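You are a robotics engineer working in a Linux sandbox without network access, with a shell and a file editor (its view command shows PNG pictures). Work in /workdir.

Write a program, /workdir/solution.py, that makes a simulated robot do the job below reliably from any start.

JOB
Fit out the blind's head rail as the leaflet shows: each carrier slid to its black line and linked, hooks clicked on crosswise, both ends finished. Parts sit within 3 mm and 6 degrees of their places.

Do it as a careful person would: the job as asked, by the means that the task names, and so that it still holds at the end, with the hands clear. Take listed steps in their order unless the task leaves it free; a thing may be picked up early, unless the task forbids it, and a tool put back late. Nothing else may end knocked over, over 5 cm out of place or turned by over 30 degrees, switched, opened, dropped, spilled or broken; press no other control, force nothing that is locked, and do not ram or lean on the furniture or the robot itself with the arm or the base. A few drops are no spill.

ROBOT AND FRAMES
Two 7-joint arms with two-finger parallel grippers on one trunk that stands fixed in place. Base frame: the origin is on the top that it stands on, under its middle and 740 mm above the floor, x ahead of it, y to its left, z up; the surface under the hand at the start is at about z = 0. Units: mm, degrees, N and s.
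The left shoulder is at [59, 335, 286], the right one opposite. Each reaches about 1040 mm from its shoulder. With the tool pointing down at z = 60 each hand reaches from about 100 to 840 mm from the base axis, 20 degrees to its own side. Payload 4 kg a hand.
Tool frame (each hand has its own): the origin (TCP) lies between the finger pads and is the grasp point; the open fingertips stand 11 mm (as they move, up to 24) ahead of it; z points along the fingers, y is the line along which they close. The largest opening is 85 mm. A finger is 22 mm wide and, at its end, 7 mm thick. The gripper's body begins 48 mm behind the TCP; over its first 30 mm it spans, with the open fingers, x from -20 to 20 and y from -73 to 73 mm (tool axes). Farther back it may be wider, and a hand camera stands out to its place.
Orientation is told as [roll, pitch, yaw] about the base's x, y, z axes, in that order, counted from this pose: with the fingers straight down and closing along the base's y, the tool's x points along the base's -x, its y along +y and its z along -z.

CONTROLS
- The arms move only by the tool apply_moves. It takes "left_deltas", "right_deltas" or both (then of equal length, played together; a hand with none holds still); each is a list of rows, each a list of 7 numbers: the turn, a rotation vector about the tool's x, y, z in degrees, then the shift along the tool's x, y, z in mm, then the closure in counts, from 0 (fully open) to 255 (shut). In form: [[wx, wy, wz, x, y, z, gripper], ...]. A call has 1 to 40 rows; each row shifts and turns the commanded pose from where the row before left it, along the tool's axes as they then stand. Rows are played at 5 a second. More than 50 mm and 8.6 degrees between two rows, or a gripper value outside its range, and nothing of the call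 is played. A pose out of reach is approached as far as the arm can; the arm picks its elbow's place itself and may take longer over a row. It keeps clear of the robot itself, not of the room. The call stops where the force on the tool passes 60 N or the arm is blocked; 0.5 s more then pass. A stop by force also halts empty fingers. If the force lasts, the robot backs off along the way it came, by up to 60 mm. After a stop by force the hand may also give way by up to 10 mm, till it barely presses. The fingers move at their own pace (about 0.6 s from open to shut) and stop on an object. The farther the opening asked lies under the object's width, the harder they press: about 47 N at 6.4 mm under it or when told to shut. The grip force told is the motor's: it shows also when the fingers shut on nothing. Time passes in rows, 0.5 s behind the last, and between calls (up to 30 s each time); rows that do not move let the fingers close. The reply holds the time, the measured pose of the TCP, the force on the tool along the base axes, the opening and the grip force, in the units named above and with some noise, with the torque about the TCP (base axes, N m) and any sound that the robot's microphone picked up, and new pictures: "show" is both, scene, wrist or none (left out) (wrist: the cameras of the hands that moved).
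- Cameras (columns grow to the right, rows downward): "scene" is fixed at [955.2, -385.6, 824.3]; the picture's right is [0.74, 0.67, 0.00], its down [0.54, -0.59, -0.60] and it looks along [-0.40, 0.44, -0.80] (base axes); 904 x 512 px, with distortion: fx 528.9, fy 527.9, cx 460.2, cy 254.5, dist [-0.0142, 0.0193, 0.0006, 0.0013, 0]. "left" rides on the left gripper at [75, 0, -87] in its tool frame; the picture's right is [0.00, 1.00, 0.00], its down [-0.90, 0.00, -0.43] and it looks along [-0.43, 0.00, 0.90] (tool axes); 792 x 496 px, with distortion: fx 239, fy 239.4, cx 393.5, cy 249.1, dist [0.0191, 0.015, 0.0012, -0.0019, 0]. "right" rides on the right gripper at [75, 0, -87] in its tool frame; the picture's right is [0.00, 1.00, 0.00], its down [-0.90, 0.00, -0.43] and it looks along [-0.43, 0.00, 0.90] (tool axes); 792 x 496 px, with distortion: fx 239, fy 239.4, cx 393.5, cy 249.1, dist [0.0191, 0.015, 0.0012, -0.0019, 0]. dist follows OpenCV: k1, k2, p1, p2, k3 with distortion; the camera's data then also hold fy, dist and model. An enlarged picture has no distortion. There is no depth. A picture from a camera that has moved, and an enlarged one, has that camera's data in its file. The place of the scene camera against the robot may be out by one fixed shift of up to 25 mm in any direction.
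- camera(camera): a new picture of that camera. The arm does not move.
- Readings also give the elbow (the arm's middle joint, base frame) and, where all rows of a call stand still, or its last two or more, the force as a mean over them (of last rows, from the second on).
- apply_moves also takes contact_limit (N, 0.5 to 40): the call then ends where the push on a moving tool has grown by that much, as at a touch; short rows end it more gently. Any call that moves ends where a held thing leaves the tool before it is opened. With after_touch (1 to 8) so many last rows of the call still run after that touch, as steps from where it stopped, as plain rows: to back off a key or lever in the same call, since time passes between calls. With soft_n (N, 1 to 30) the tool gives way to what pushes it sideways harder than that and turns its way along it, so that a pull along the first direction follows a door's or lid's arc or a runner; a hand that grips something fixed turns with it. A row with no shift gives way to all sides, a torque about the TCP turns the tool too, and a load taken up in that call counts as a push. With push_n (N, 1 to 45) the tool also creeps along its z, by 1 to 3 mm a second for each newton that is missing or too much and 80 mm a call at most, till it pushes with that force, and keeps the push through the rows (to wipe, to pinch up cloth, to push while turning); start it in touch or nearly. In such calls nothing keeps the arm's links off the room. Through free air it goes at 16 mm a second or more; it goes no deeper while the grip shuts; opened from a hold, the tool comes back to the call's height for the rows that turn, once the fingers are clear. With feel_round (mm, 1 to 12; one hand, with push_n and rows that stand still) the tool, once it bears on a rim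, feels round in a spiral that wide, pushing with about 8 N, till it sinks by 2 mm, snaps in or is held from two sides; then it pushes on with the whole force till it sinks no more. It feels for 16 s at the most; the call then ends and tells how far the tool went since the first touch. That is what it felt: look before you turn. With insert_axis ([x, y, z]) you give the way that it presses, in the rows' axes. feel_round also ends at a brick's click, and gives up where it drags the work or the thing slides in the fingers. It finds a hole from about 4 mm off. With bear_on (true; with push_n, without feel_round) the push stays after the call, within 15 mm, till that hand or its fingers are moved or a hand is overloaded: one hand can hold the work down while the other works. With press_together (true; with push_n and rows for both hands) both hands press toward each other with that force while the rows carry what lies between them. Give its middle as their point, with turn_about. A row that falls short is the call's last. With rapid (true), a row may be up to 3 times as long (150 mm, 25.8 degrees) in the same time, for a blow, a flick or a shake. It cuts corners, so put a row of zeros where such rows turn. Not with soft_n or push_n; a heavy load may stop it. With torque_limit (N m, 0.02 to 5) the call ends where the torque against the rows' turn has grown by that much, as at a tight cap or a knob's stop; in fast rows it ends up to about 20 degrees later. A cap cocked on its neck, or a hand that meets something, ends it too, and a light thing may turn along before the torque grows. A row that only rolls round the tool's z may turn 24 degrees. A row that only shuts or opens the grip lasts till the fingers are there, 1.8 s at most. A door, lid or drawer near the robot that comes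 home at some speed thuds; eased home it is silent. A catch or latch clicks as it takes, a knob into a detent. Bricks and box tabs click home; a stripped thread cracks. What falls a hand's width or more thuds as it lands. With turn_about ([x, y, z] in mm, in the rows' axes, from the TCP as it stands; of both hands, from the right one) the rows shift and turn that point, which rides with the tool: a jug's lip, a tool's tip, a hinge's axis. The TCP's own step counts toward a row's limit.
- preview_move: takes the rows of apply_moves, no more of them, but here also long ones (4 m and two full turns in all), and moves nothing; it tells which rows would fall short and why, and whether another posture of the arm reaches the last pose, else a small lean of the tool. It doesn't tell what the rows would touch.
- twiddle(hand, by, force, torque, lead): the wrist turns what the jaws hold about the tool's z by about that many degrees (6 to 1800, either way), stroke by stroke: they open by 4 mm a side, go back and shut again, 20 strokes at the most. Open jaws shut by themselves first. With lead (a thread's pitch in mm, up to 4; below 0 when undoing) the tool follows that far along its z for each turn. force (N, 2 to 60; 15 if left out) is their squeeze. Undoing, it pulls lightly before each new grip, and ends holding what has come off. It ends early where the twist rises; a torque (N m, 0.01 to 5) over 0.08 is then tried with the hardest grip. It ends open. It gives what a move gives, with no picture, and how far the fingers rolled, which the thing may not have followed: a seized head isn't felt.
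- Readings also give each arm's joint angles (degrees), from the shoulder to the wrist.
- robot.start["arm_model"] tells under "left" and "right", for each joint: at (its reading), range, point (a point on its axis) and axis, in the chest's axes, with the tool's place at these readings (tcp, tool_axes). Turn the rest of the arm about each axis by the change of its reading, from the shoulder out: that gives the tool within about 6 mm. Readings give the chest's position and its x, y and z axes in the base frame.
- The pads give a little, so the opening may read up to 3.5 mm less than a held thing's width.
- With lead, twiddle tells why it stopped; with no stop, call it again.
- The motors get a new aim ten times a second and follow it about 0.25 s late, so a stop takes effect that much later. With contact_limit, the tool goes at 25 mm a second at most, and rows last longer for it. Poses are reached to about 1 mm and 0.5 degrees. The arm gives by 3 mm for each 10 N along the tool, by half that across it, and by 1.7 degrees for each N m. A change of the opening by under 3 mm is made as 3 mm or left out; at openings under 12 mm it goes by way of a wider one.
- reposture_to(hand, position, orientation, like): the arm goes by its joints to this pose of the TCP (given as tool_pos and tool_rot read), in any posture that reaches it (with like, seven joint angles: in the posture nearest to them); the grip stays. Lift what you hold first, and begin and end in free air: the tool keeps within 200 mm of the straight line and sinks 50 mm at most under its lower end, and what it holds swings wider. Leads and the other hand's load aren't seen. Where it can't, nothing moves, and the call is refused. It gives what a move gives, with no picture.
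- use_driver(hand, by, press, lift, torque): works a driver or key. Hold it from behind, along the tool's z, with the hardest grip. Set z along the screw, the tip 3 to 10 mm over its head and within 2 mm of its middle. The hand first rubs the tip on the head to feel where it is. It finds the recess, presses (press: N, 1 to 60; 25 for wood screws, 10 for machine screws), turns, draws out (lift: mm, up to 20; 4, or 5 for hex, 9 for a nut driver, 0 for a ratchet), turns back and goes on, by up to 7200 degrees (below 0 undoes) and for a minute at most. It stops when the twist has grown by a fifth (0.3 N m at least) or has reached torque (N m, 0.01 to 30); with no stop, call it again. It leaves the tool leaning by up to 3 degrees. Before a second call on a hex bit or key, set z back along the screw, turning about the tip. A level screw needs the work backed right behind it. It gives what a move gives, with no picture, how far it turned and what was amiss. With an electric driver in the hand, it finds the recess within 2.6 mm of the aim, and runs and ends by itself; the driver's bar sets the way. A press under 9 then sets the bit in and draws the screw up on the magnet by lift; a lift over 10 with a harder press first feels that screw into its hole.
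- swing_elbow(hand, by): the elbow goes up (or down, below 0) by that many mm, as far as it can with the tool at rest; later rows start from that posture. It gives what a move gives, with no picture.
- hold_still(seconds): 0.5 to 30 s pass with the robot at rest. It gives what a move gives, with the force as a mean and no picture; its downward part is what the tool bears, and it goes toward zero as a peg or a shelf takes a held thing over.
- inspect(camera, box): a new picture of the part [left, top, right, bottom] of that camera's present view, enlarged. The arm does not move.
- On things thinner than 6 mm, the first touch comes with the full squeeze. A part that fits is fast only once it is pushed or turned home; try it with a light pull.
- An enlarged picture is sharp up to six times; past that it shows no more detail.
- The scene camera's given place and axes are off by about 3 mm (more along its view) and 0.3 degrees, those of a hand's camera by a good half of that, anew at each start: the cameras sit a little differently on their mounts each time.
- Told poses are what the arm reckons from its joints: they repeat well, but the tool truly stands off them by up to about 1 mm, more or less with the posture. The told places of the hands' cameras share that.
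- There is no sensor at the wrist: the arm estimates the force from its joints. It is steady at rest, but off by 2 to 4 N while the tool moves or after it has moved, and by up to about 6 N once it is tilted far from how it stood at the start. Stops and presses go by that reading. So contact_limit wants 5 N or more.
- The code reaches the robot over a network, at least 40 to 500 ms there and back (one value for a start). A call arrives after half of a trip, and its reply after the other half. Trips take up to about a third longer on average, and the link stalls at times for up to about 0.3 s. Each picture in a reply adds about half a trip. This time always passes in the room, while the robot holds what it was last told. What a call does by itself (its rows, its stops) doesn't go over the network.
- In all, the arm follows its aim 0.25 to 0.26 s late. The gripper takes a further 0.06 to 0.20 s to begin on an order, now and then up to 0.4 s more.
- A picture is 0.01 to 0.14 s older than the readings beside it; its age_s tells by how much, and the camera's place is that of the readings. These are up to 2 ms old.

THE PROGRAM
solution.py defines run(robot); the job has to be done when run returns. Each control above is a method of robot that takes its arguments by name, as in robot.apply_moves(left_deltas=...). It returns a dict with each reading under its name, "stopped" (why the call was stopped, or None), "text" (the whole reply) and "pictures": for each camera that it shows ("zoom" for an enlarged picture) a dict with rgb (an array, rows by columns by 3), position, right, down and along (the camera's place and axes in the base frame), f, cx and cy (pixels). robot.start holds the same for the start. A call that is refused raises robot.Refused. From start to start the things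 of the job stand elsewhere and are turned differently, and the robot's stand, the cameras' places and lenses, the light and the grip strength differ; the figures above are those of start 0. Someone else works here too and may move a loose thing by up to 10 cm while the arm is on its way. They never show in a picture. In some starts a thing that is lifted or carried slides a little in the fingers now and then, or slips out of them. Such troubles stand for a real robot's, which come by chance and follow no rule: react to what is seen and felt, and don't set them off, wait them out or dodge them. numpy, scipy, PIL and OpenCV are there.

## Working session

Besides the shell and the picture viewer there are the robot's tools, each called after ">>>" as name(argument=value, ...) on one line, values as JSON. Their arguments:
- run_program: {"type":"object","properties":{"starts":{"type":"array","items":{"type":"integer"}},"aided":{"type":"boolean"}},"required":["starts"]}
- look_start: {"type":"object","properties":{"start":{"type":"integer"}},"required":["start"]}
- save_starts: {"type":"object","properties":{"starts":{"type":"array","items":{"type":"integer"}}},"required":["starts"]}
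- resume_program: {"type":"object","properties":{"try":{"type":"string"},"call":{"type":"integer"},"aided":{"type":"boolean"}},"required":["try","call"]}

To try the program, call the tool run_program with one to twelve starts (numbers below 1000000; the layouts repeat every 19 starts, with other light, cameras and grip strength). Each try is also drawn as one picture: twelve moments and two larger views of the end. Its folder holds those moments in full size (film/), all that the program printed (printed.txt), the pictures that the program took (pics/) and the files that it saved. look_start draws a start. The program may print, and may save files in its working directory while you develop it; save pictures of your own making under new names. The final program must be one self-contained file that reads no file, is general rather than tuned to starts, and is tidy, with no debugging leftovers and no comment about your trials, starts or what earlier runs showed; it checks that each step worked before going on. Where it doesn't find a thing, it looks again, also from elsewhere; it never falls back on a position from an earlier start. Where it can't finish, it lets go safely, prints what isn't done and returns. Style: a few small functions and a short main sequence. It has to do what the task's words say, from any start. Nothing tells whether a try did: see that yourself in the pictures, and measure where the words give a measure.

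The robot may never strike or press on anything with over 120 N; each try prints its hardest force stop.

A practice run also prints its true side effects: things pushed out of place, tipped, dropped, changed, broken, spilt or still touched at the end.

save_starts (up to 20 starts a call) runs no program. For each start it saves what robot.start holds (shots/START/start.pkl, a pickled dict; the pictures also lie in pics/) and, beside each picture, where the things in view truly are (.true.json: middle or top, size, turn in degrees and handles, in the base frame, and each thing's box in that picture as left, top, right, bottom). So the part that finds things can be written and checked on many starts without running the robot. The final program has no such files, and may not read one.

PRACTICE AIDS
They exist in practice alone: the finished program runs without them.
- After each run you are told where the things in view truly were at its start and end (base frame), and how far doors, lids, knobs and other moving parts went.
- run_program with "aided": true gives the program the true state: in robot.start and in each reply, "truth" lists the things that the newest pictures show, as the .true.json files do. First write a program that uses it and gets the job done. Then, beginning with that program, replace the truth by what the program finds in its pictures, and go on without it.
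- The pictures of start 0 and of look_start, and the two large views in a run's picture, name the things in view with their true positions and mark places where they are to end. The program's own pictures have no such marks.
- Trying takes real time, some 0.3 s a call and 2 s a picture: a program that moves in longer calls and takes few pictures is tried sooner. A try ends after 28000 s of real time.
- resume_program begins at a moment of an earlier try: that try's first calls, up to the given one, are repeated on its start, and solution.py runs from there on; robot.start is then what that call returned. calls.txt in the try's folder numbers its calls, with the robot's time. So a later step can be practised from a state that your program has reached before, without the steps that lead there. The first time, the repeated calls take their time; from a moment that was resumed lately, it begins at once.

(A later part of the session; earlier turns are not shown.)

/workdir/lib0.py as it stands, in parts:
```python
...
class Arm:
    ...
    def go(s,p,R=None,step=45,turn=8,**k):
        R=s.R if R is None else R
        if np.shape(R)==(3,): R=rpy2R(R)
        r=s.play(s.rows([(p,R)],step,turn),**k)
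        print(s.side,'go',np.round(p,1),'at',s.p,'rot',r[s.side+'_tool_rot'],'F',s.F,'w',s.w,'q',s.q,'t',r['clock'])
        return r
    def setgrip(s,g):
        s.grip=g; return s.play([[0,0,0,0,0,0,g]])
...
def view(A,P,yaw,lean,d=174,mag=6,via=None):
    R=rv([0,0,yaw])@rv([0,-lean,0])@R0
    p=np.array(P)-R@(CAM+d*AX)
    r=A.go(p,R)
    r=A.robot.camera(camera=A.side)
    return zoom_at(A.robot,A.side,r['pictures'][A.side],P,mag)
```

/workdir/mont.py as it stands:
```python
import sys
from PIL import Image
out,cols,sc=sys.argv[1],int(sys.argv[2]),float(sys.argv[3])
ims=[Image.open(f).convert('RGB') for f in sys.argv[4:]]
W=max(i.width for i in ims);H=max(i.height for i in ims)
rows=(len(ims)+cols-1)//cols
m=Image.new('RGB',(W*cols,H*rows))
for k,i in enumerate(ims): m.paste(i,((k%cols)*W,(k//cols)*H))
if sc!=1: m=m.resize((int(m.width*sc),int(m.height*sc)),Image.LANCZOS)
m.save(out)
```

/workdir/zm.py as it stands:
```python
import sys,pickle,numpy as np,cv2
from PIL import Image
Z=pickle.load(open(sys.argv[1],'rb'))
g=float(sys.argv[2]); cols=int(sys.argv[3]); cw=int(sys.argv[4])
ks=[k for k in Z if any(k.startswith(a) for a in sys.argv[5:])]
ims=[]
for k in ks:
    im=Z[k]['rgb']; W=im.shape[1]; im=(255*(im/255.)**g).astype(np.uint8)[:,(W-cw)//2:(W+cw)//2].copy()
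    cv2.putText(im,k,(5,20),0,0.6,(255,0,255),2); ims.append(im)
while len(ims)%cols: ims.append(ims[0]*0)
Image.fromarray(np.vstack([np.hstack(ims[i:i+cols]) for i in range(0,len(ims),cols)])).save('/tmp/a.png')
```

View /tmp/b.png

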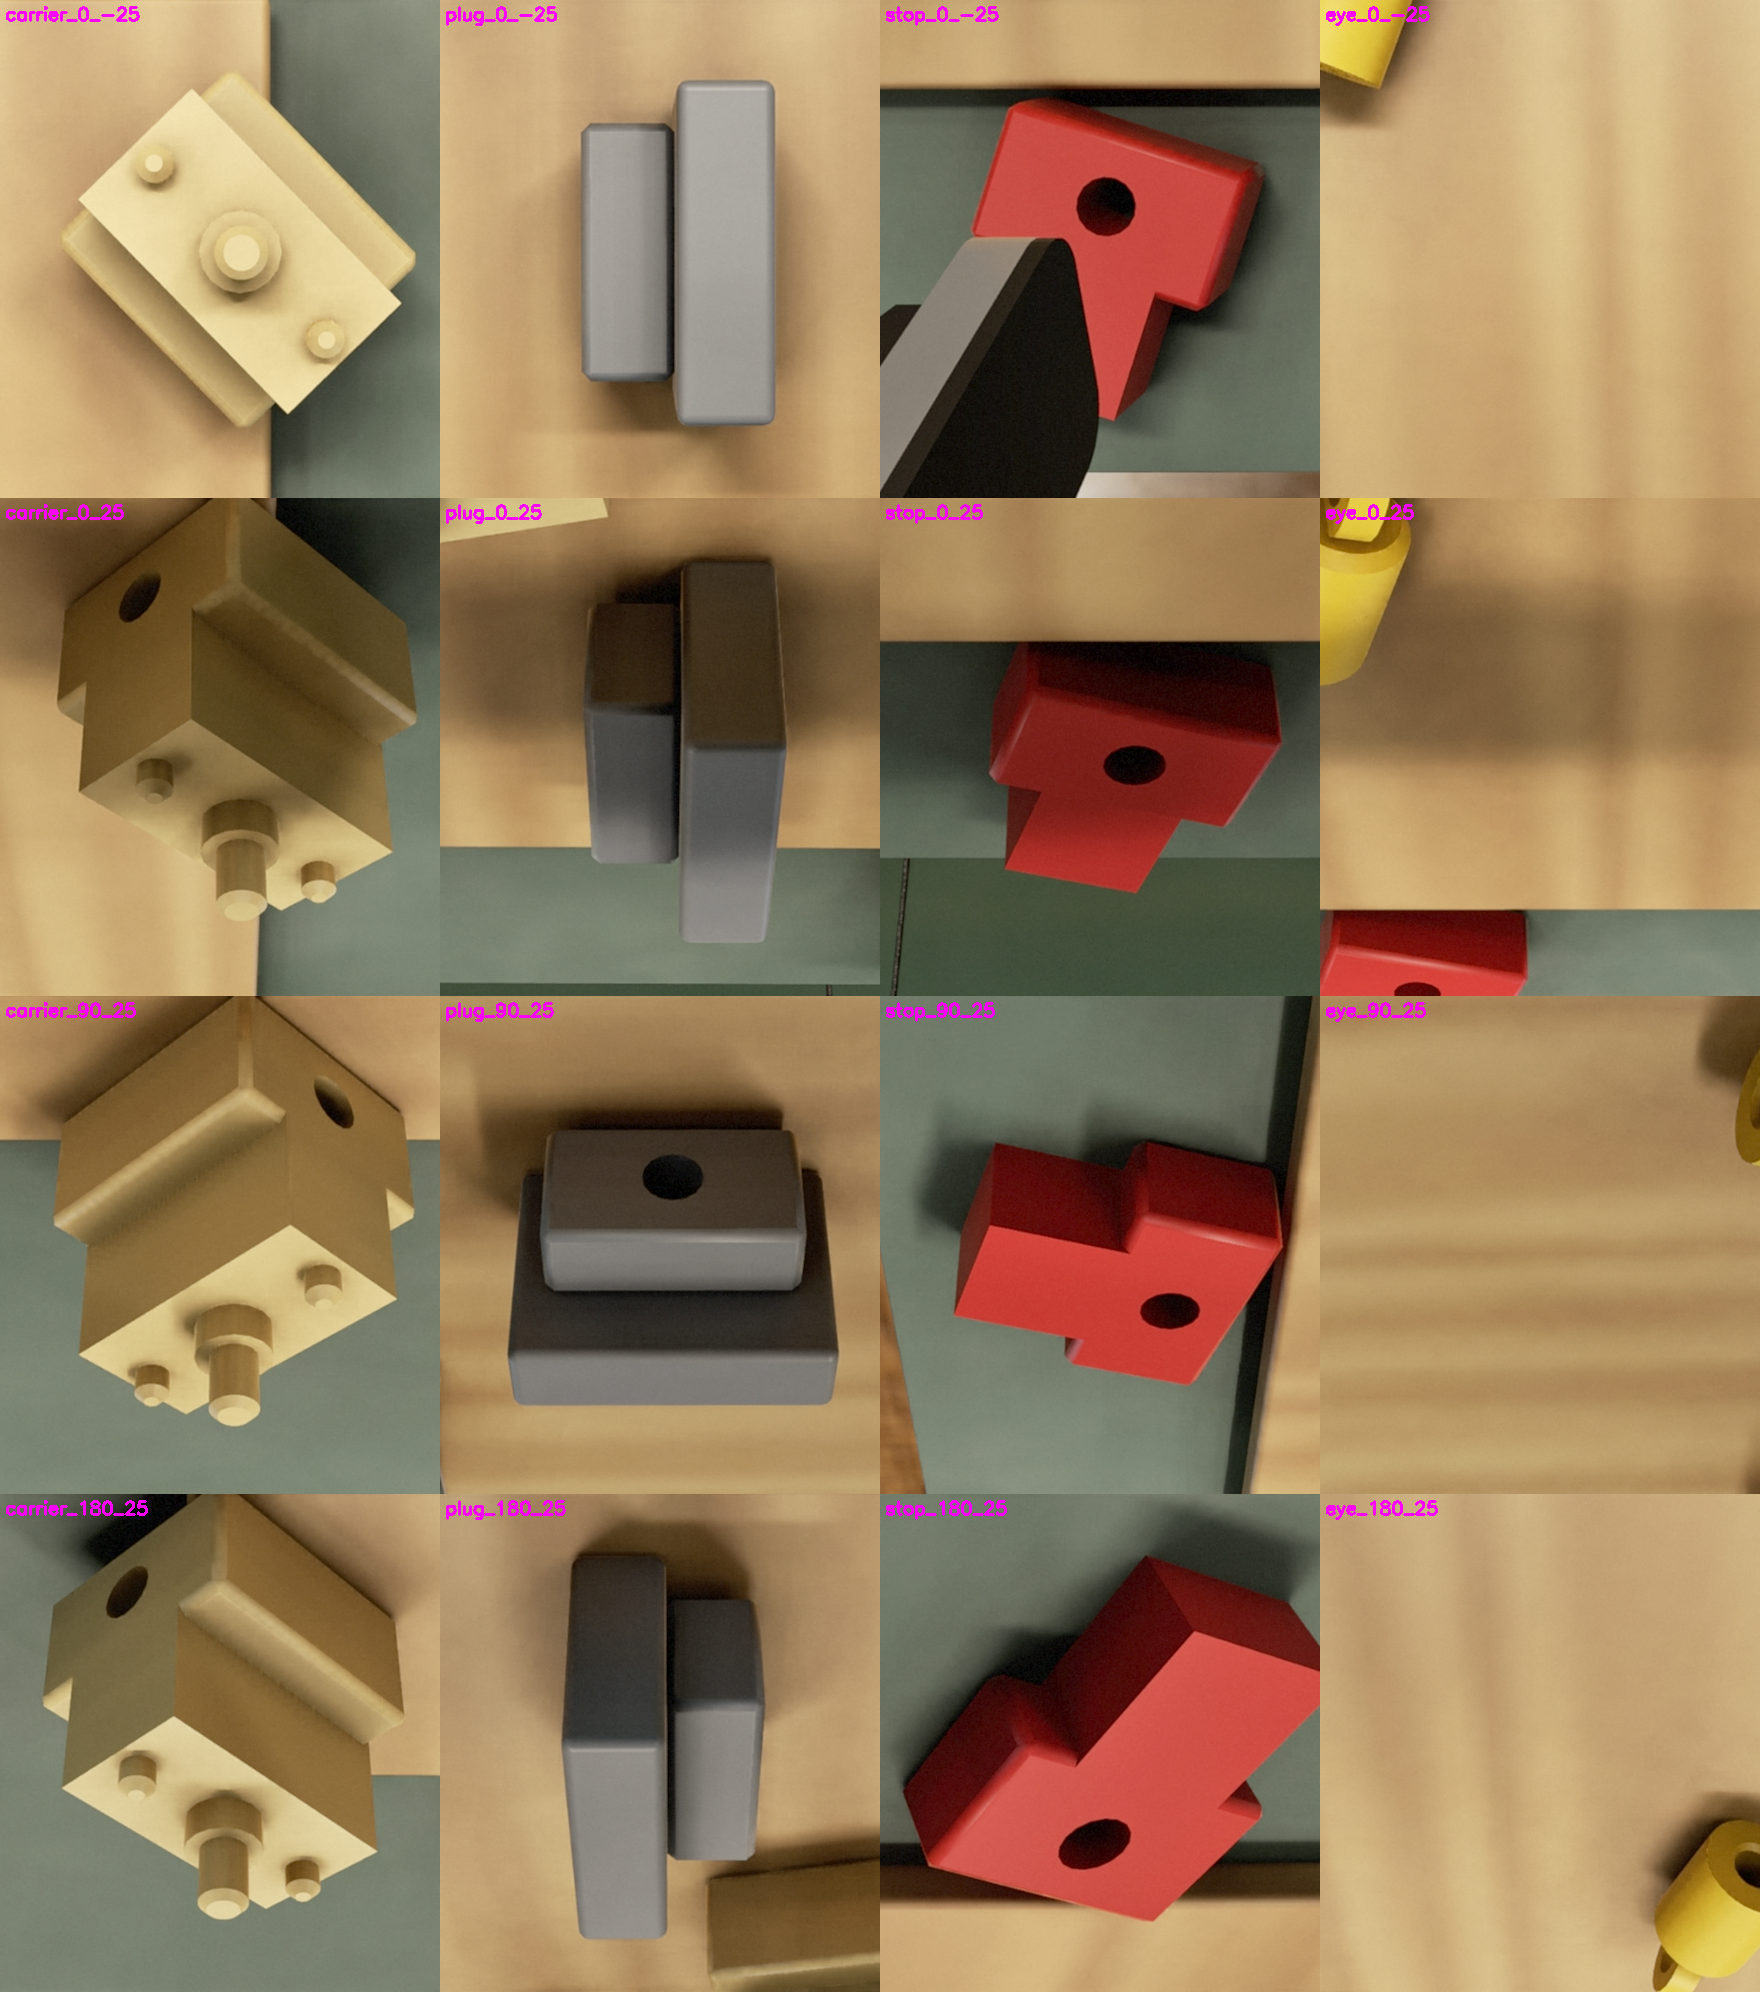

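View /tmp/a.png

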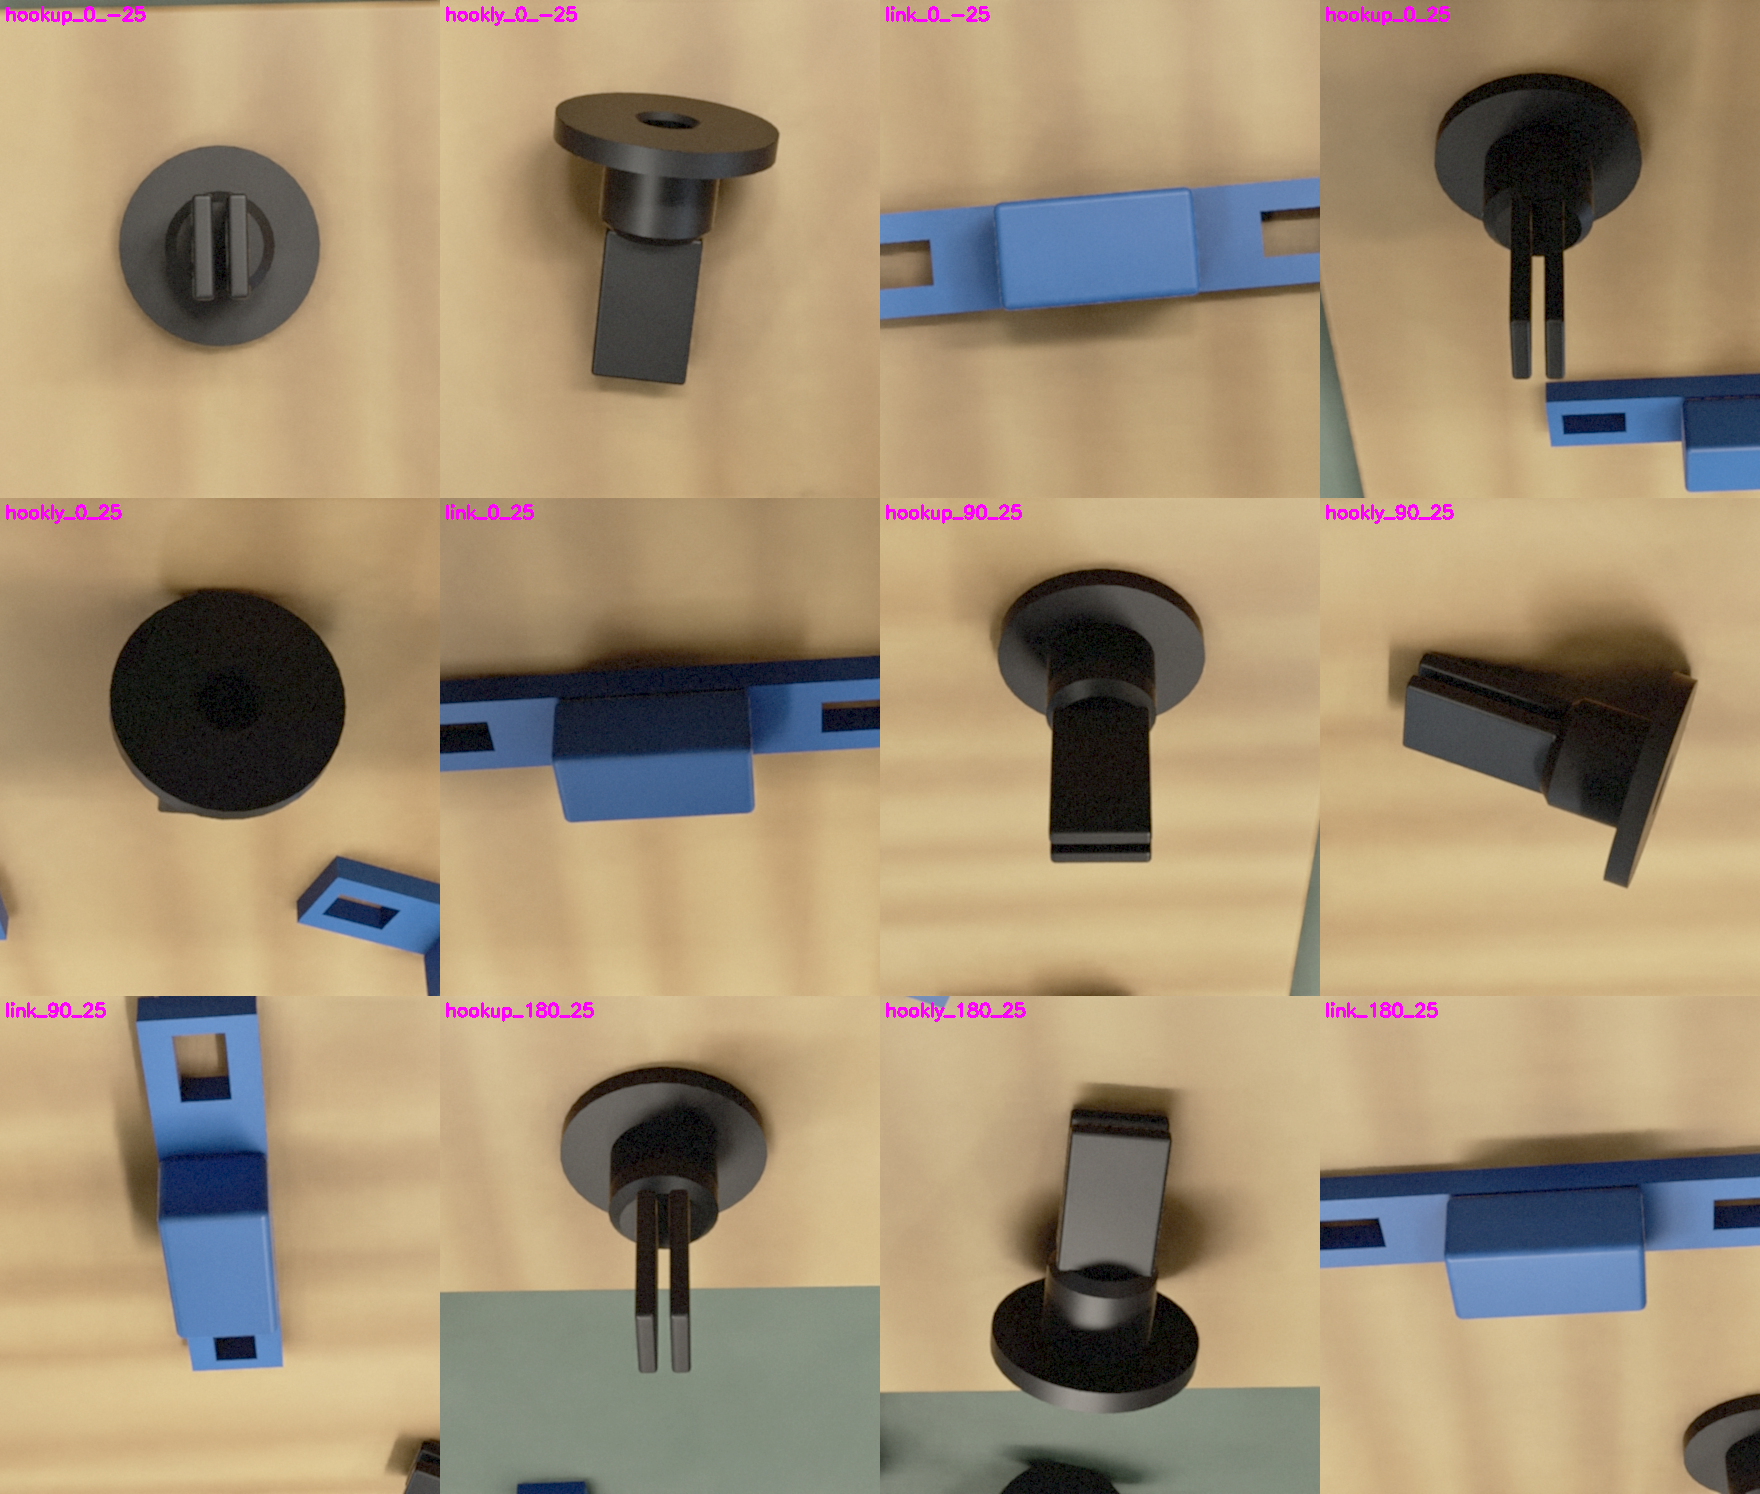

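```bash
cd /workdir; python3 zm.py runs/005_start5/close5.pkl 0.7 3 600 rail head; grep -v "^right" runs/005_start5/printed.txt | cut -c1-200
```

```text
left go [511.7 310.  107.5] at [511.  310.7 107.3] rot [-0.1, 25.2, 0.0] F [-1.6  0.3  0.9] w 85.2 q [-11.3, 52.6, -26.1, 73.0, 16.2, 83.8, 164.5] t 3.1
left go [601.7 215.  103.5] at [601.8 214.2 103.6] rot [0.3, 25.0, 0.1] F [-1.3  1.7  0.2] w 85.2 q [2.6, 66.7, -25.2, 40.2, 15.9, 100.3, 161.2] t 4.9
left go [667.7  77.   86.5] at [634.9 144.7  95.4] rot [0.1, 24.8, 0.0] F [-1.   1.5  0.6] w 85.2 q [14.1, 81.9, -23.4, 3.6, 16.0, 118.6, 162.3] t 7.1
left go [597.7 102.   94.5] at [597.5 101.7  94.6] rot [0.3, 24.8, 0.1] F [-0.2  2.   1.2] w 85.2 q [13.7, 72.1, -25.6, 28.8, 13.9, 104.2, 153.6] t 8.9
left go [550 250 220] at [550.2 252.2 219.6] rot [0.0, 24.8, 0.0] F [-0.5  1.   0.9] w 85.2 q [-2.9, 51.4, -26.3, 51.8, 12.9, 104.1, 161.9] t 11.3
left go [444.  310.  103.6] at [443.6 309.1 103. ] rot [0.0, -24.7, -0.3] F [ 0.1  1.2 -0.1] w 85.2 q [16.6, 20.7, 15.5, 139.9, 42.7, -6.2, 133.6] t 14.3
left go [530.2 215.   97.8] at [530.8 217.   99. ] rot [-0.1, -24.8, 0.4] F [1.1 1.7 0.3] w 85.2 q [23.0, 29.0, 6.5, 121.6, 36.6, 7.3, 126.1] t 16.9
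left go [596.2  77.   80.8] at [595.8  75.9  79.6] rot [0.3, -25.1, -0.1] F [ 0.7  2.3 -1.3] w 85.2 q [34.8, 41.2, 4.2, 99.1, 30.5, 21.1, 121.0] t 18.9
left go [526.2 102.   88.8] at [527.  102.   89.6] rot [-0.1, -25.3, 0.0] F [0.6 0.9 0.9] w 85.2 q [41.8, 34.2, 10.9, 113.7, 34.2, 13.6, 114.0] t 21.2
left go [550 250 220] at [550.2 250.4 219.8] rot [-0.5, -25.2, 0.1] F [ 1.1  0.3 -1.4] w 85.2 q [2.2, 16.7, -12.3, 110.8, 17.8, 29.2, 153.1] t 23.5
left go [482.  272.  103.6] at [481.3 272.7 103.2] rot [-0.1, -25.0, 90.3] F [-1.3 -0.5  0. ] w 85.2 q [42.8, 39.5, 28.8, 102.4, 7.5, 50.4, 66.1] t 26.6
left go [572.  173.2  97.8] at [572.  172.4  97.1] rot [0.2, -25.1, 90.0] F [-1.1  1.8 -0.5] w 85.2 q [42.4, 52.5, 26.0, 73.3, 2.6, 68.0, 64.9] t 28.4
left go [638.   35.2  80.8] at [637.3  34.8  81.5] rot [0.0, -25.1, 90.0] F [-0.1  1.   0. ] w 85.2 q [40.2, 74.6, 22.8, 22.8, -0.7, 97.5, 58.9] t 30.6
left go [568.   60.2  88.8] at [568.3  60.8  88.9] rot [-0.2, -24.8, 90.0] F [-0.5  1.1  0.1] w 85.2 q [48.0, 60.1, 24.6, 56.8, -0.3, 79.3, 57.6] t 32.3
left go [550 250 220] at [551.1 250.3 220.3] rot [-0.1, -24.7, 89.5] F [-0.8  0.2  0.1] w 85.2 q [38.8, 37.0, 27.8, 79.0, 7.9, 73.8, 72.8] t 34.7
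left go [520.  310.  103.6] at [519.9 309.7 102.9] rot [-0.5, -25.0, -179.4] F [-0.8  0.8  1.7] w 85.2 q [21.3, 55.2, 39.9, 72.8, -26.6, 87.8, 18.8] t 37.8
left go [613.8 215.   97.8] at [612.9 214.4  97.9] rot [-0.2, -25.2, 179.8] F [-2.4 -0.1  0. ] w 85.2 q [18.7, 69.0, 35.3, 36.5, -32.1, 105.7, 1.9] t 39.7
left go [679.8  77.   80.8] at [638.4 162.3  92.3] rot [0.5, -25.0, 179.8] F [0.2 0.5 1.3] w 85.2 q [15.2, 79.4, 31.8, 9.0, -36.7, 117.4, -11.9] t 41.7
left go [609.8 102.   88.8] at [610.1 102.6  88.3] rot [-0.4, -24.8, -179.9] F [-0.4  0.6 -0.1] w 85.2 q [23.8, 74.6, 31.5, 22.6, -35.3, 110.3, -12.9] t 43.3
left go [550 250 220] at [550.  249.6 220.6] rot [0.0, -24.6, 180.0] F [-1.8  1.   0.5] w 85.2 q [21.5, 51.2, 36.7, 53.6, -24.8, 106.9, 7.8] t 45.5
left go [382.  190.   87.1] at [381.2 191.   87.1] rot [-0.1, -10.1, 180.0] F [-0.2  2.2  2. ] w 85.2 q [45.9, 34.6, 36.7, 114.1, -28.7, 51.3, 8.4] t 47.4
left go [450 300 220] at [451.  300.1 219.9] rot [0.0, -10.2, 180.0] F [0.1 1.  0.2] w 85.2 q [33.2, 27.5, 43.7, 95.4, -17.6, 75.3, 15.0] t 49.8
left go [450 300 220] at [450.1 299.3 219.9] rot [-0.1, 0.2, -140.0] F [-1.1  1.6  0.4] w 85.2 q [46.0, 22.6, 56.7, 105.3, -20.9, 63.3, -21.6] t 51.6
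left go [370.  230.1  75.5] at [369.8 229.7  75.7] rot [-0.1, -35.1, -89.8] F [-0.1  3.2  0.1] w 85.2 q [16.9, 40.9, 43.6, 131.7, -69.8, 65.6, -8.0] t 53.9
left go [381.9 222.8  78.8] at [382.4 222.8  78.8] rot [0.1, -29.8, -110.3] F [1.6 0.9 0.7] w 85.2 q [23.8, 40.8, 42.6, 120.5, -57.0, 65.9, -11.5] t 55.8
left go [370.  171.7  85.7] at [368.8 171.1  86.3] rot [0.1, 15.1, -90.0] F [-0.1  1.5  1.2] w 85.2 q [81.8, 49.6, 70.4, 117.0, -39.7, 54.9, -81.3] t 58.4
left go [450 350 300] at [451.1 353.1 299.5] rot [0.0, -0.2, -139.8] F [ 1.5  1.1 -0.3] w 85.2 q [44.1, 19.0, 64.8, 95.3, -17.7, 77.1, -16.6] t 61.1
```

View /tmp/a.png

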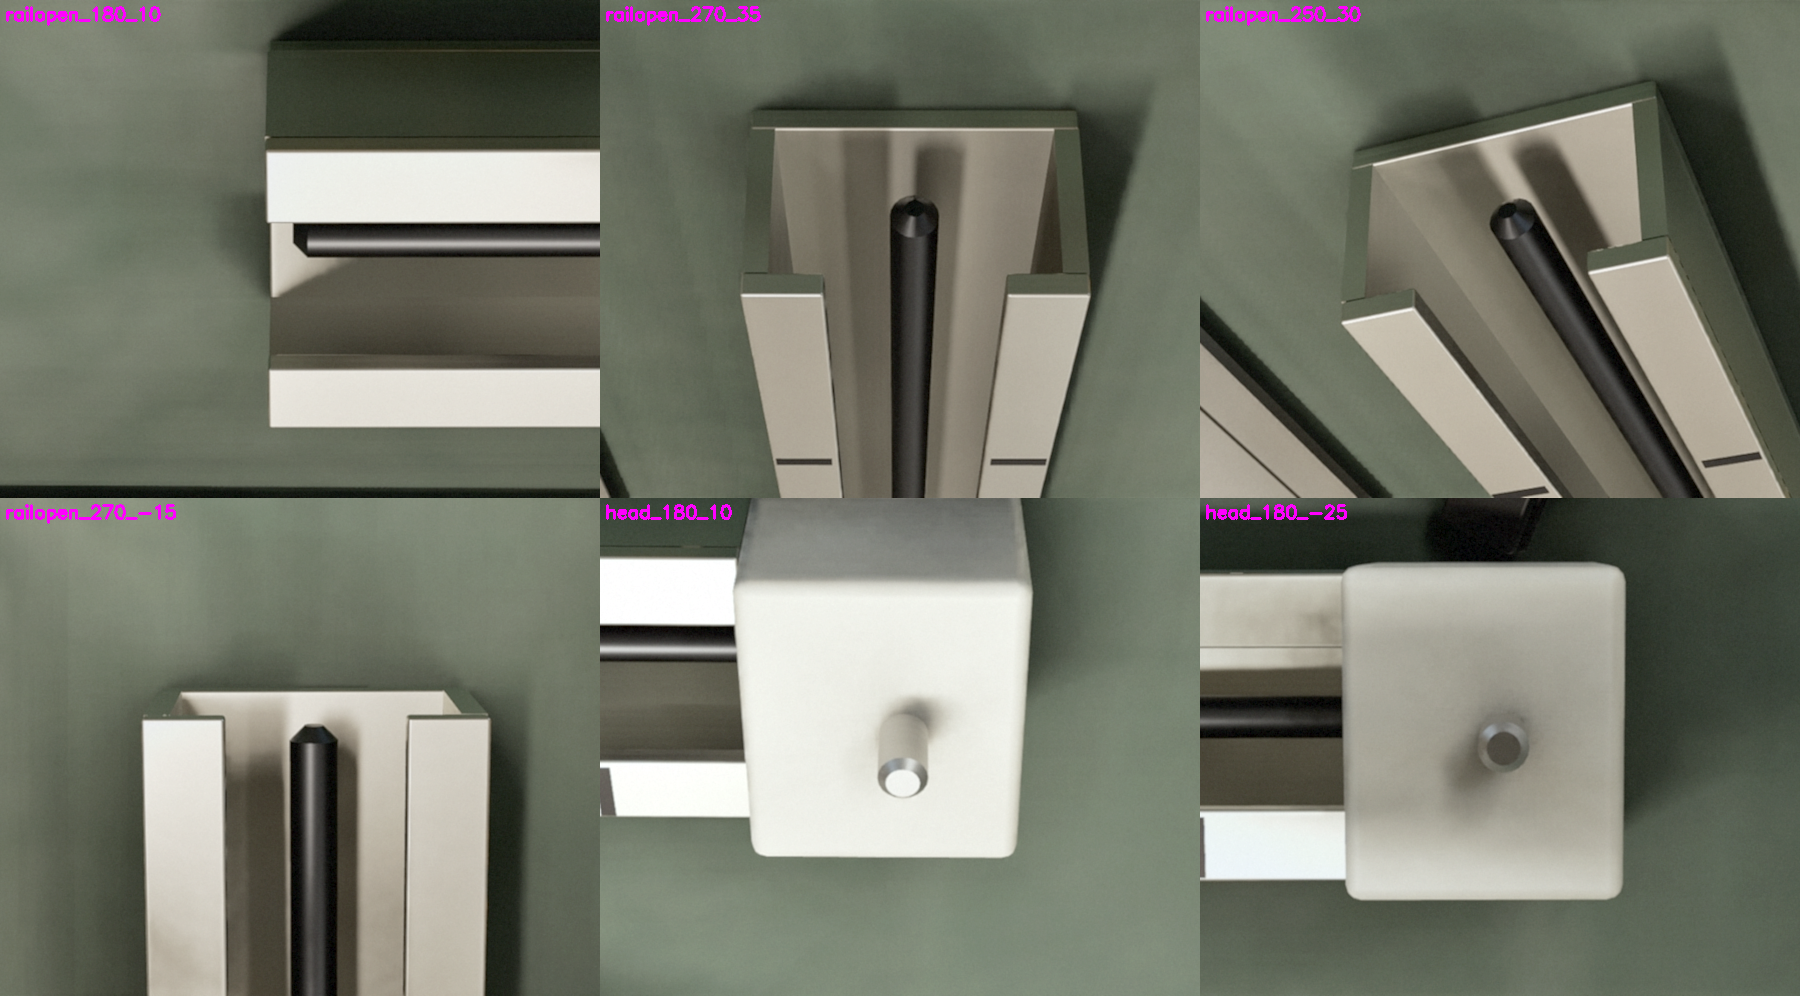

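```bash
cd /workdir; python3 mont.py /tmp/a.png 3 0.68 $(for i in 6 7 8 9 10 11 12 13 14 15 16 17; do echo shots/$i/pics/000_scene.png; done); ls -la --time-style=full-iso runs/
```

```text
total 24
drwxr-xr-x 6 agent agent 4096 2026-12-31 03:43:12.255696861 +0000 .
drwxr-xr-x 7 agent agent 4096 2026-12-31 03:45:31.011701932 +0000 ..
drwxr-xr-x 4 agent agent 4096 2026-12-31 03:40:21.355690614 +0000 002_start5
drwxr-xr-x 4 agent agent 4096 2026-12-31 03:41:08.087692322 +0000 003_start5
drwxr-xr-x 4 agent agent 4096 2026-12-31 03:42:23.243695069 +0000 004_start5
drwxr-xr-x 4 agent agent 4096 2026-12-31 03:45:19.295701504 +0000 005_start5
```

View /tmp/a.png

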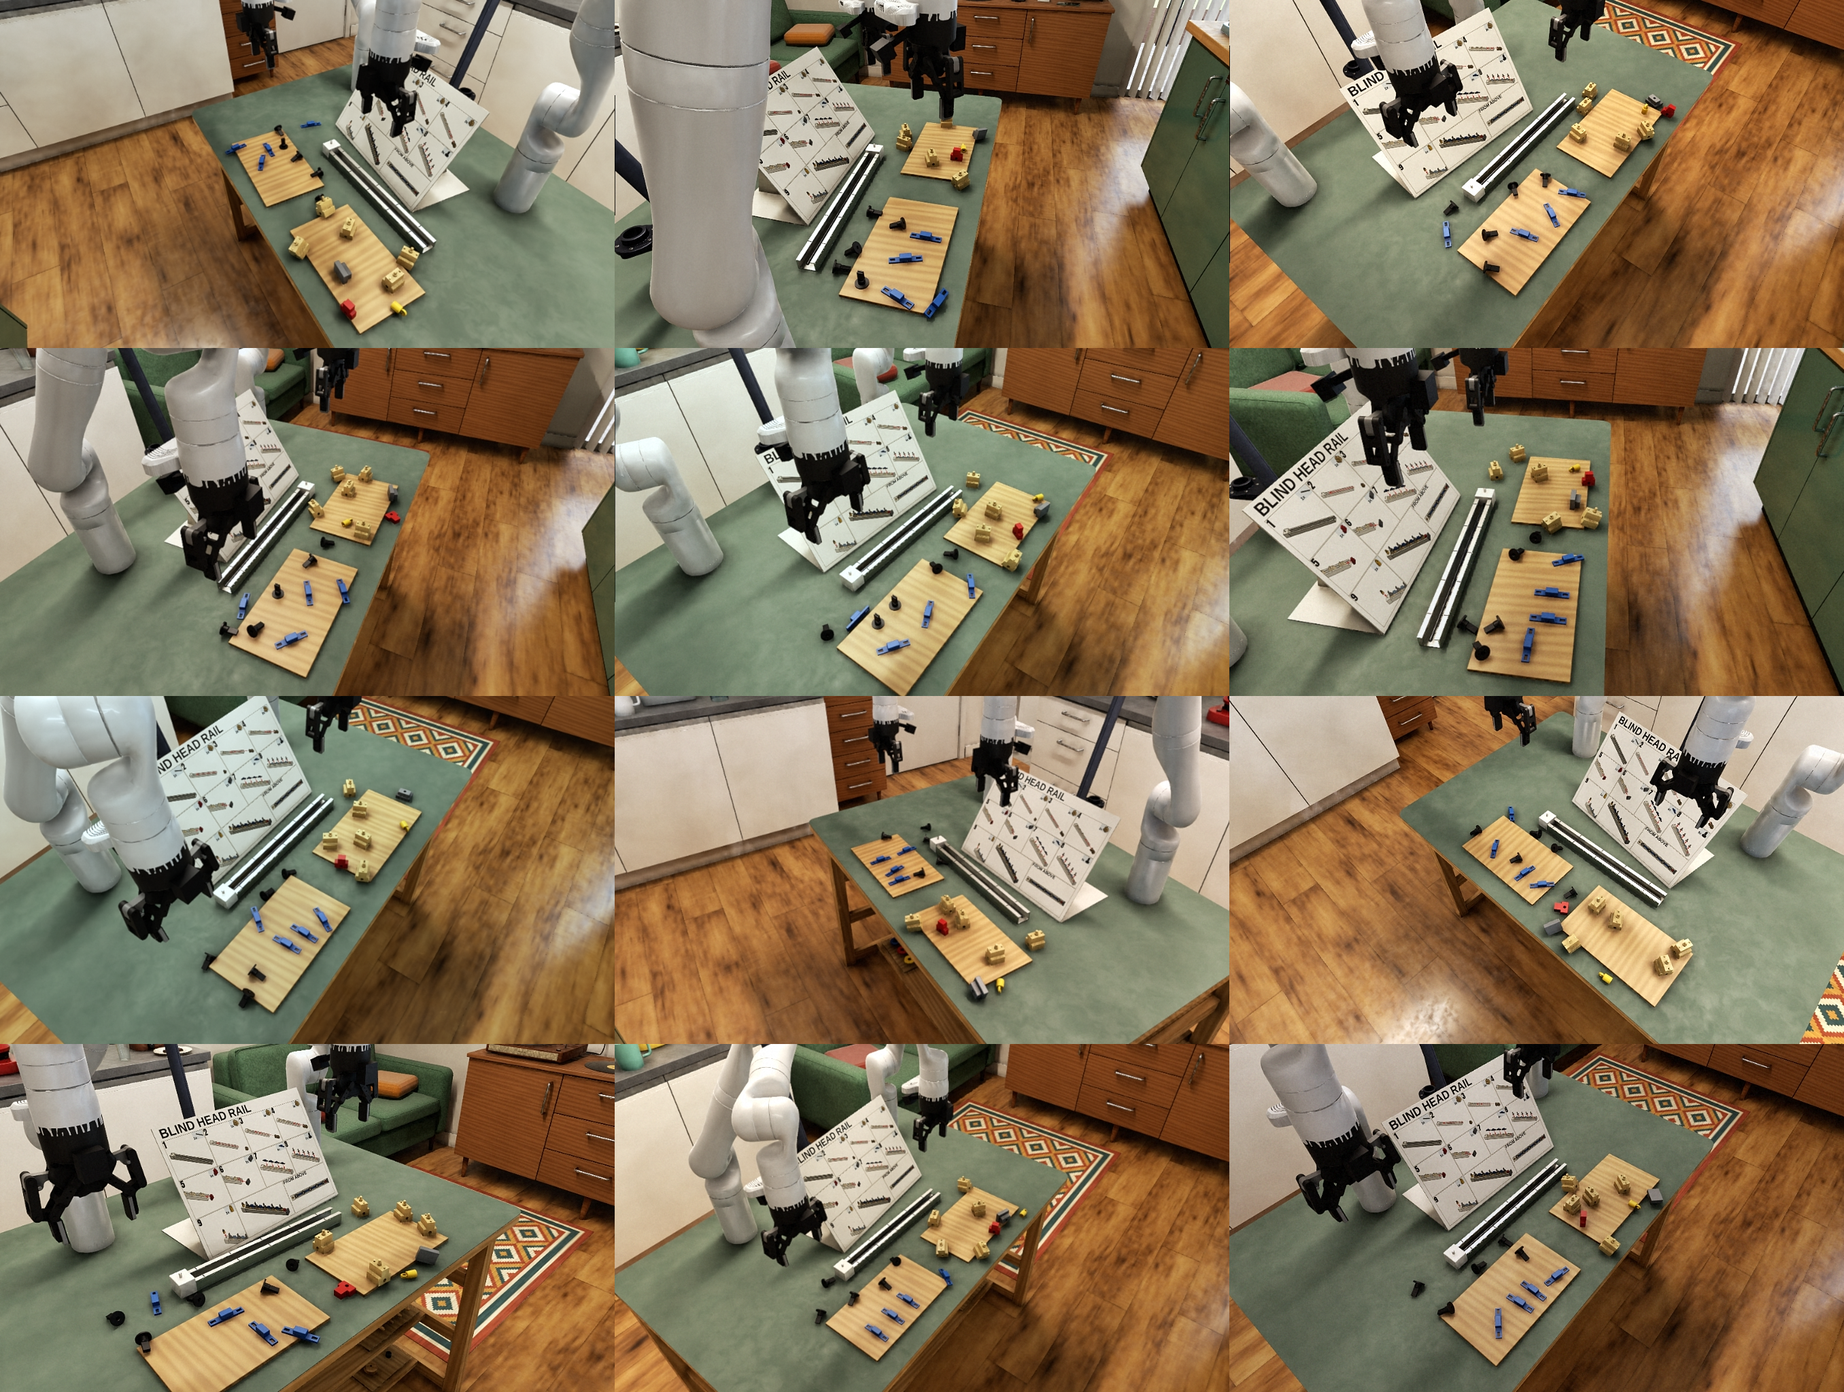

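>>> look_start(start=7)

```text
clock: 0.0
left_tool_pos: [502.4, 207.3, 246.2]
left_tool_rot: [0.1, 0.0, 0.0]
left_contact_force: [0.0, 0.0, 0.0]
left_moment: [0.0, 0.0, 0.0]
left_width: 85.3
left_finger_force: 0.1
left_joint angles: [-18.7, 34.5, -57.0, 86.9, 29.5, 74.8, 138.5]
left_elbow: [279.1, 413.0, 636.0]
right_tool_pos: [424.2, -178.2, 314.9]
right_tool_rot: [0.0, 0.0, 0.0]
right_contact_force: [0.0, 0.0, 0.0]
right_moment: [0.0, 0.0, 0.0]
right_width: 85.3
right_finger_force: 0.0
right_joint angles: [-8.2, 16.2, -40.4, 90.2, 10.6, 77.5, 146.6]
right_elbow: [171.0, -353.0, 691.0]
chest position: [0.0, 0.0, 285.9]
chest axes: [[1.0, 0.0002, 0.0], [-0.0002, 1.0, 0.0], [0.0, 0.0, 1.0]]
pictures: runs/006_start7/pics/000_scene.png, runs/006_start7/pics/000_right.png, runs/006_start7/pics/000_left.png
```

View /workdir/runs/006_start7/pics/000_right.png

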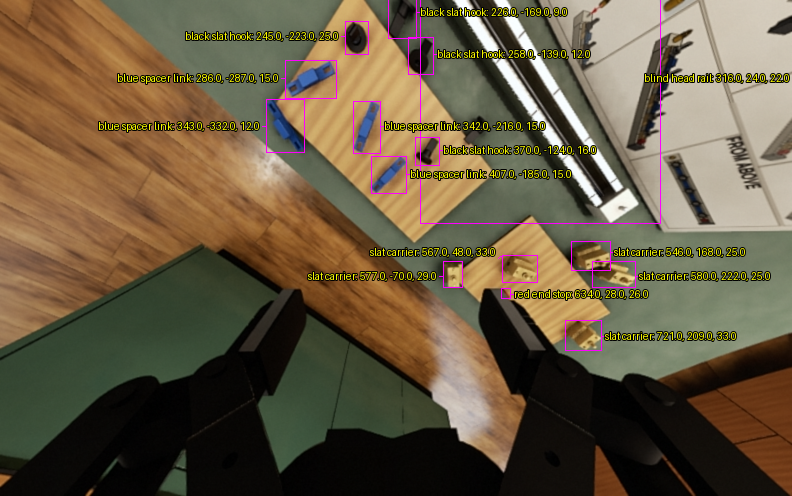

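```bash
cd /workdir; python3 -c "
from PIL import Image
m=Image.new('RGB',(1800,1500))
for i in range(19):
    m.paste(Image.open(f'shots/{i}/pics/000_left.png').crop((170,60,620,360)),((i%4)*450,(i//4)*300))
m.save('/tmp/a.png')"
```

```text
(no output)
```

View /tmp/a.png

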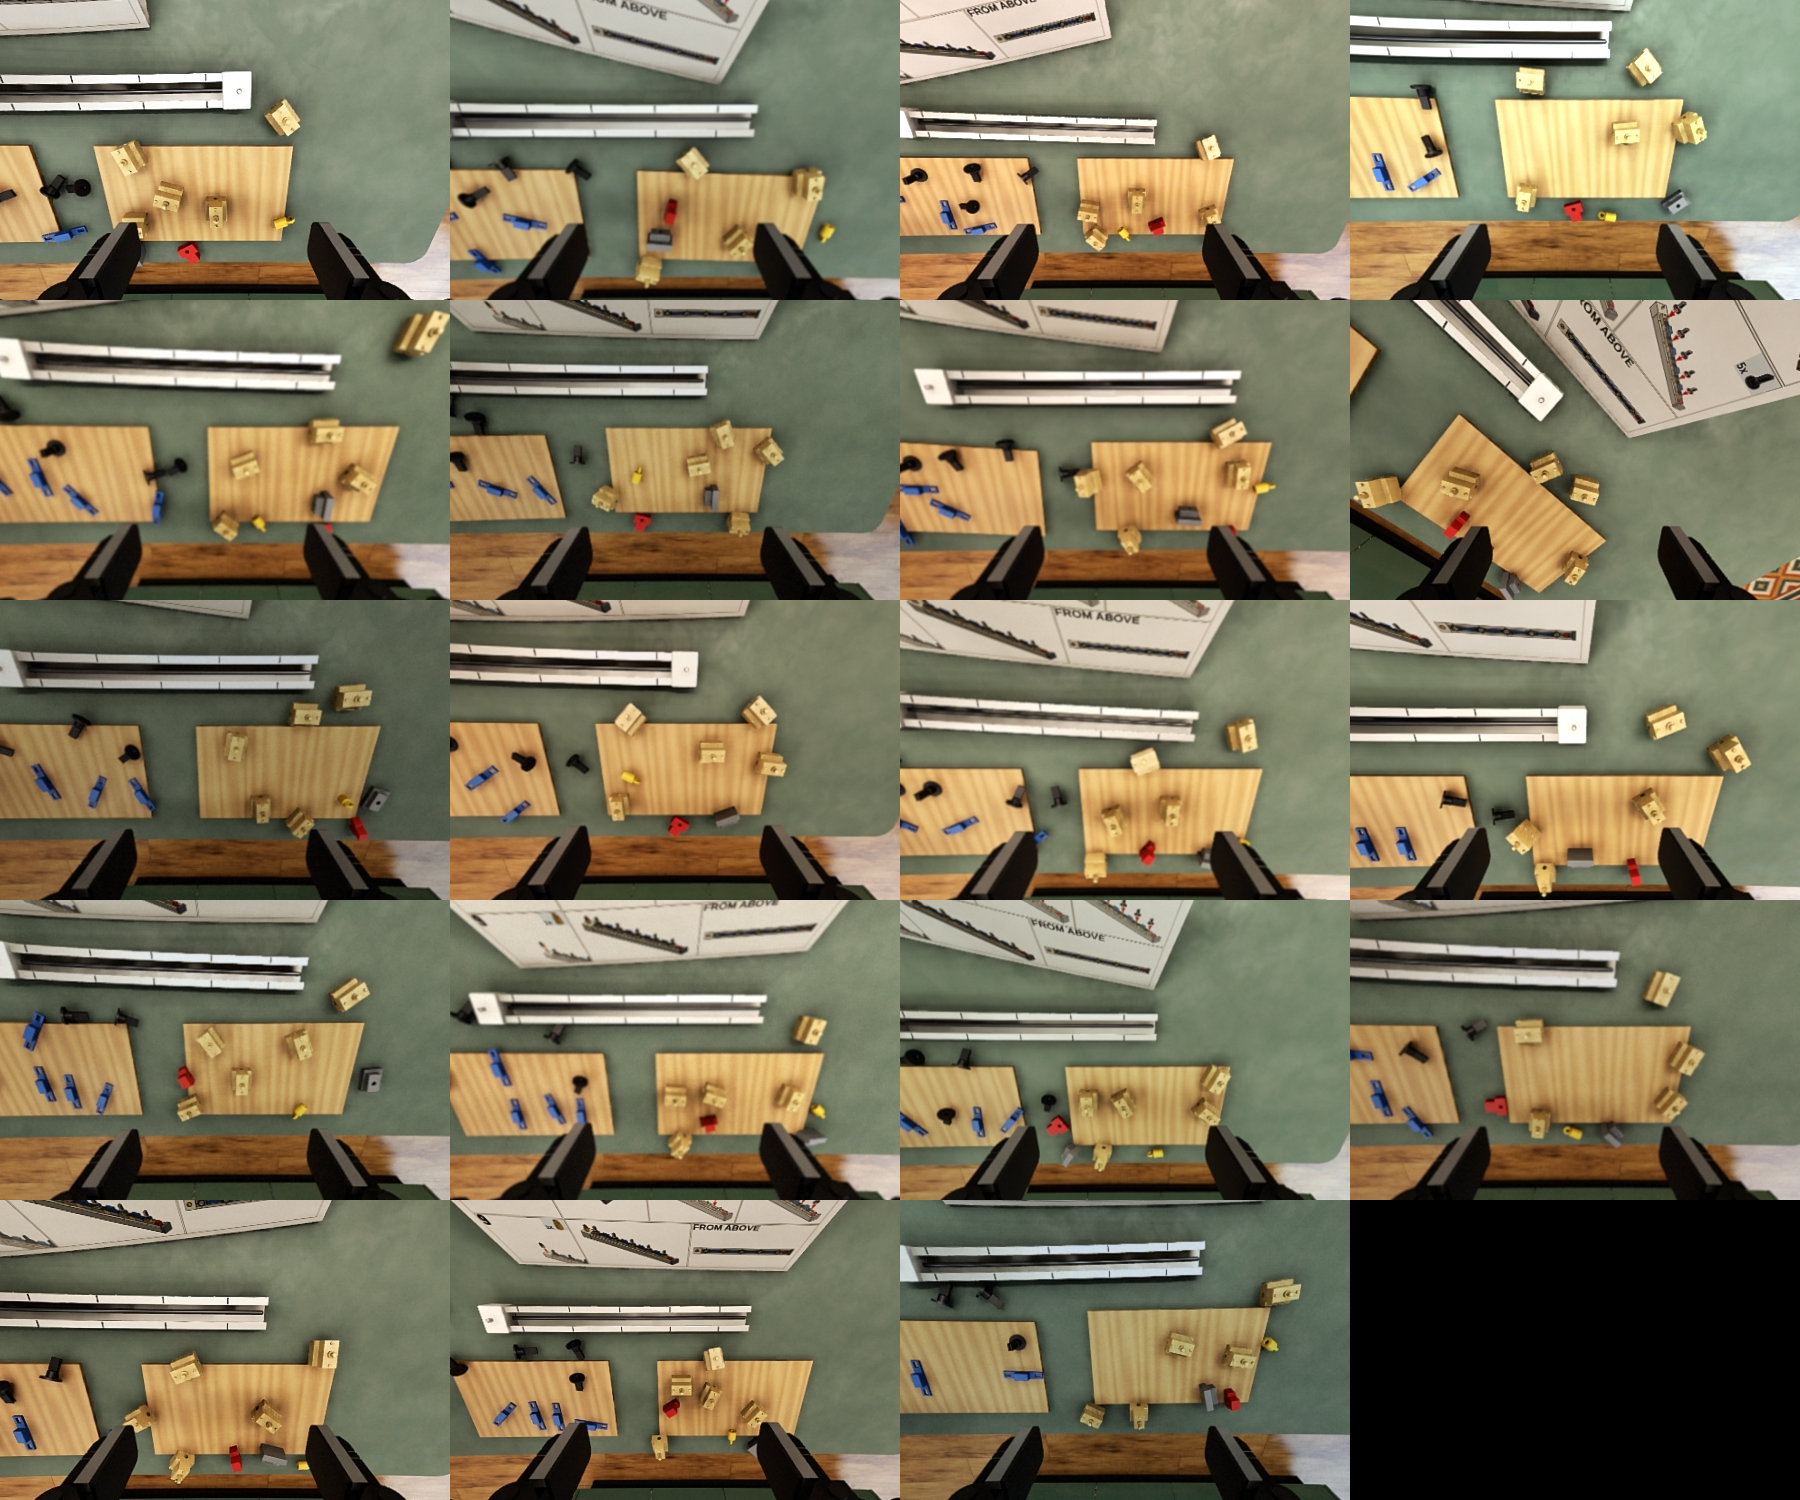

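```bash
cd /workdir; cat > solution.py <<'E'
import sys,time; sys.path.insert(0,'/workdir')
from lib0 import *
def run(robot):
    L,Rr=Arm(robot,'left'),Arm(robot,'right')
    Z={}
    def v(A,n,P,yaw,lean,d=174,mag=6):
        Z[f'{n}_{yaw}_{lean}']=view(A,P,yaw,lean,d,mag)
    def T(r): print('   ',r['clock'],r['left_tool_pos'],r['left_tool_rot'],r['left_contact_force'],r['left_width'])
    Rr.go([480,-450,300],[0,0,0])
    t=time.time()
    L.go([450,450,200],[0,0,0])
    for i in range(3): T(robot.hold_still(seconds=0.5))
    for i in range(2): T(robot.apply_moves(left_deltas=[[0,0,0,0,0,0,0]]))
    print('far then zero row')
    T(robot.apply_moves(left_deltas=[[0,0,0,0,45,0,0]]*2))
    T(robot.apply_moves(left_deltas=[[0,0,0,0,0,0,0]]))
    T(robot.apply_moves(left_deltas=[[0,0,0,0,-45,0,0]]*2+[[0]*7]*2))
    for i in range(4): T(robot.apply_moves(left_deltas=[[0,0,0,0.3,0,0,0]]))
    print('real',time.time()-t)
    r=robot.camera(camera='left'); print(r.keys())
    for g in (0,40,80,120,150,170,190,210,225,240,255,200,100,0):
        r=L.setgrip(g); print(g,r['left_width'],r['left_finger_force'],r['clock'])
        if g in (0,120,170,210,255):
            Z[f'fing_{g}']=robot.inspect(camera='left',box=[265,235,529,400])['pictures']['zoom']; Z[f'fing_{g}']['pose']=(L.p,L.R,L.w)
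    print('real',time.time()-t)
    print(robot.preview_move(left_deltas=[[0,0,0,0,-400,0,0],[0,0,0,-400,0,0,0],[0,0,90,0,0,0,0]]))
    L.go([500,200,250],[0,0,90])
    L.go([500,100,250],[0,0,180])
    for y in (170,110,50,-20,-90,-150):
        v(L,f'leaf{y}',[285,y,45],180,30,150,6)
    L.go([500,100,250],[0,0,180])
    for yaw,lean in ((180,25),(90,25),(90,-25),(0,15)):
        v(L,'eye',[545,80,17],yaw,lean,170)
    pickle.dump(Z,open('z.pkl','wb'))
E
```

```text
(no output)
```

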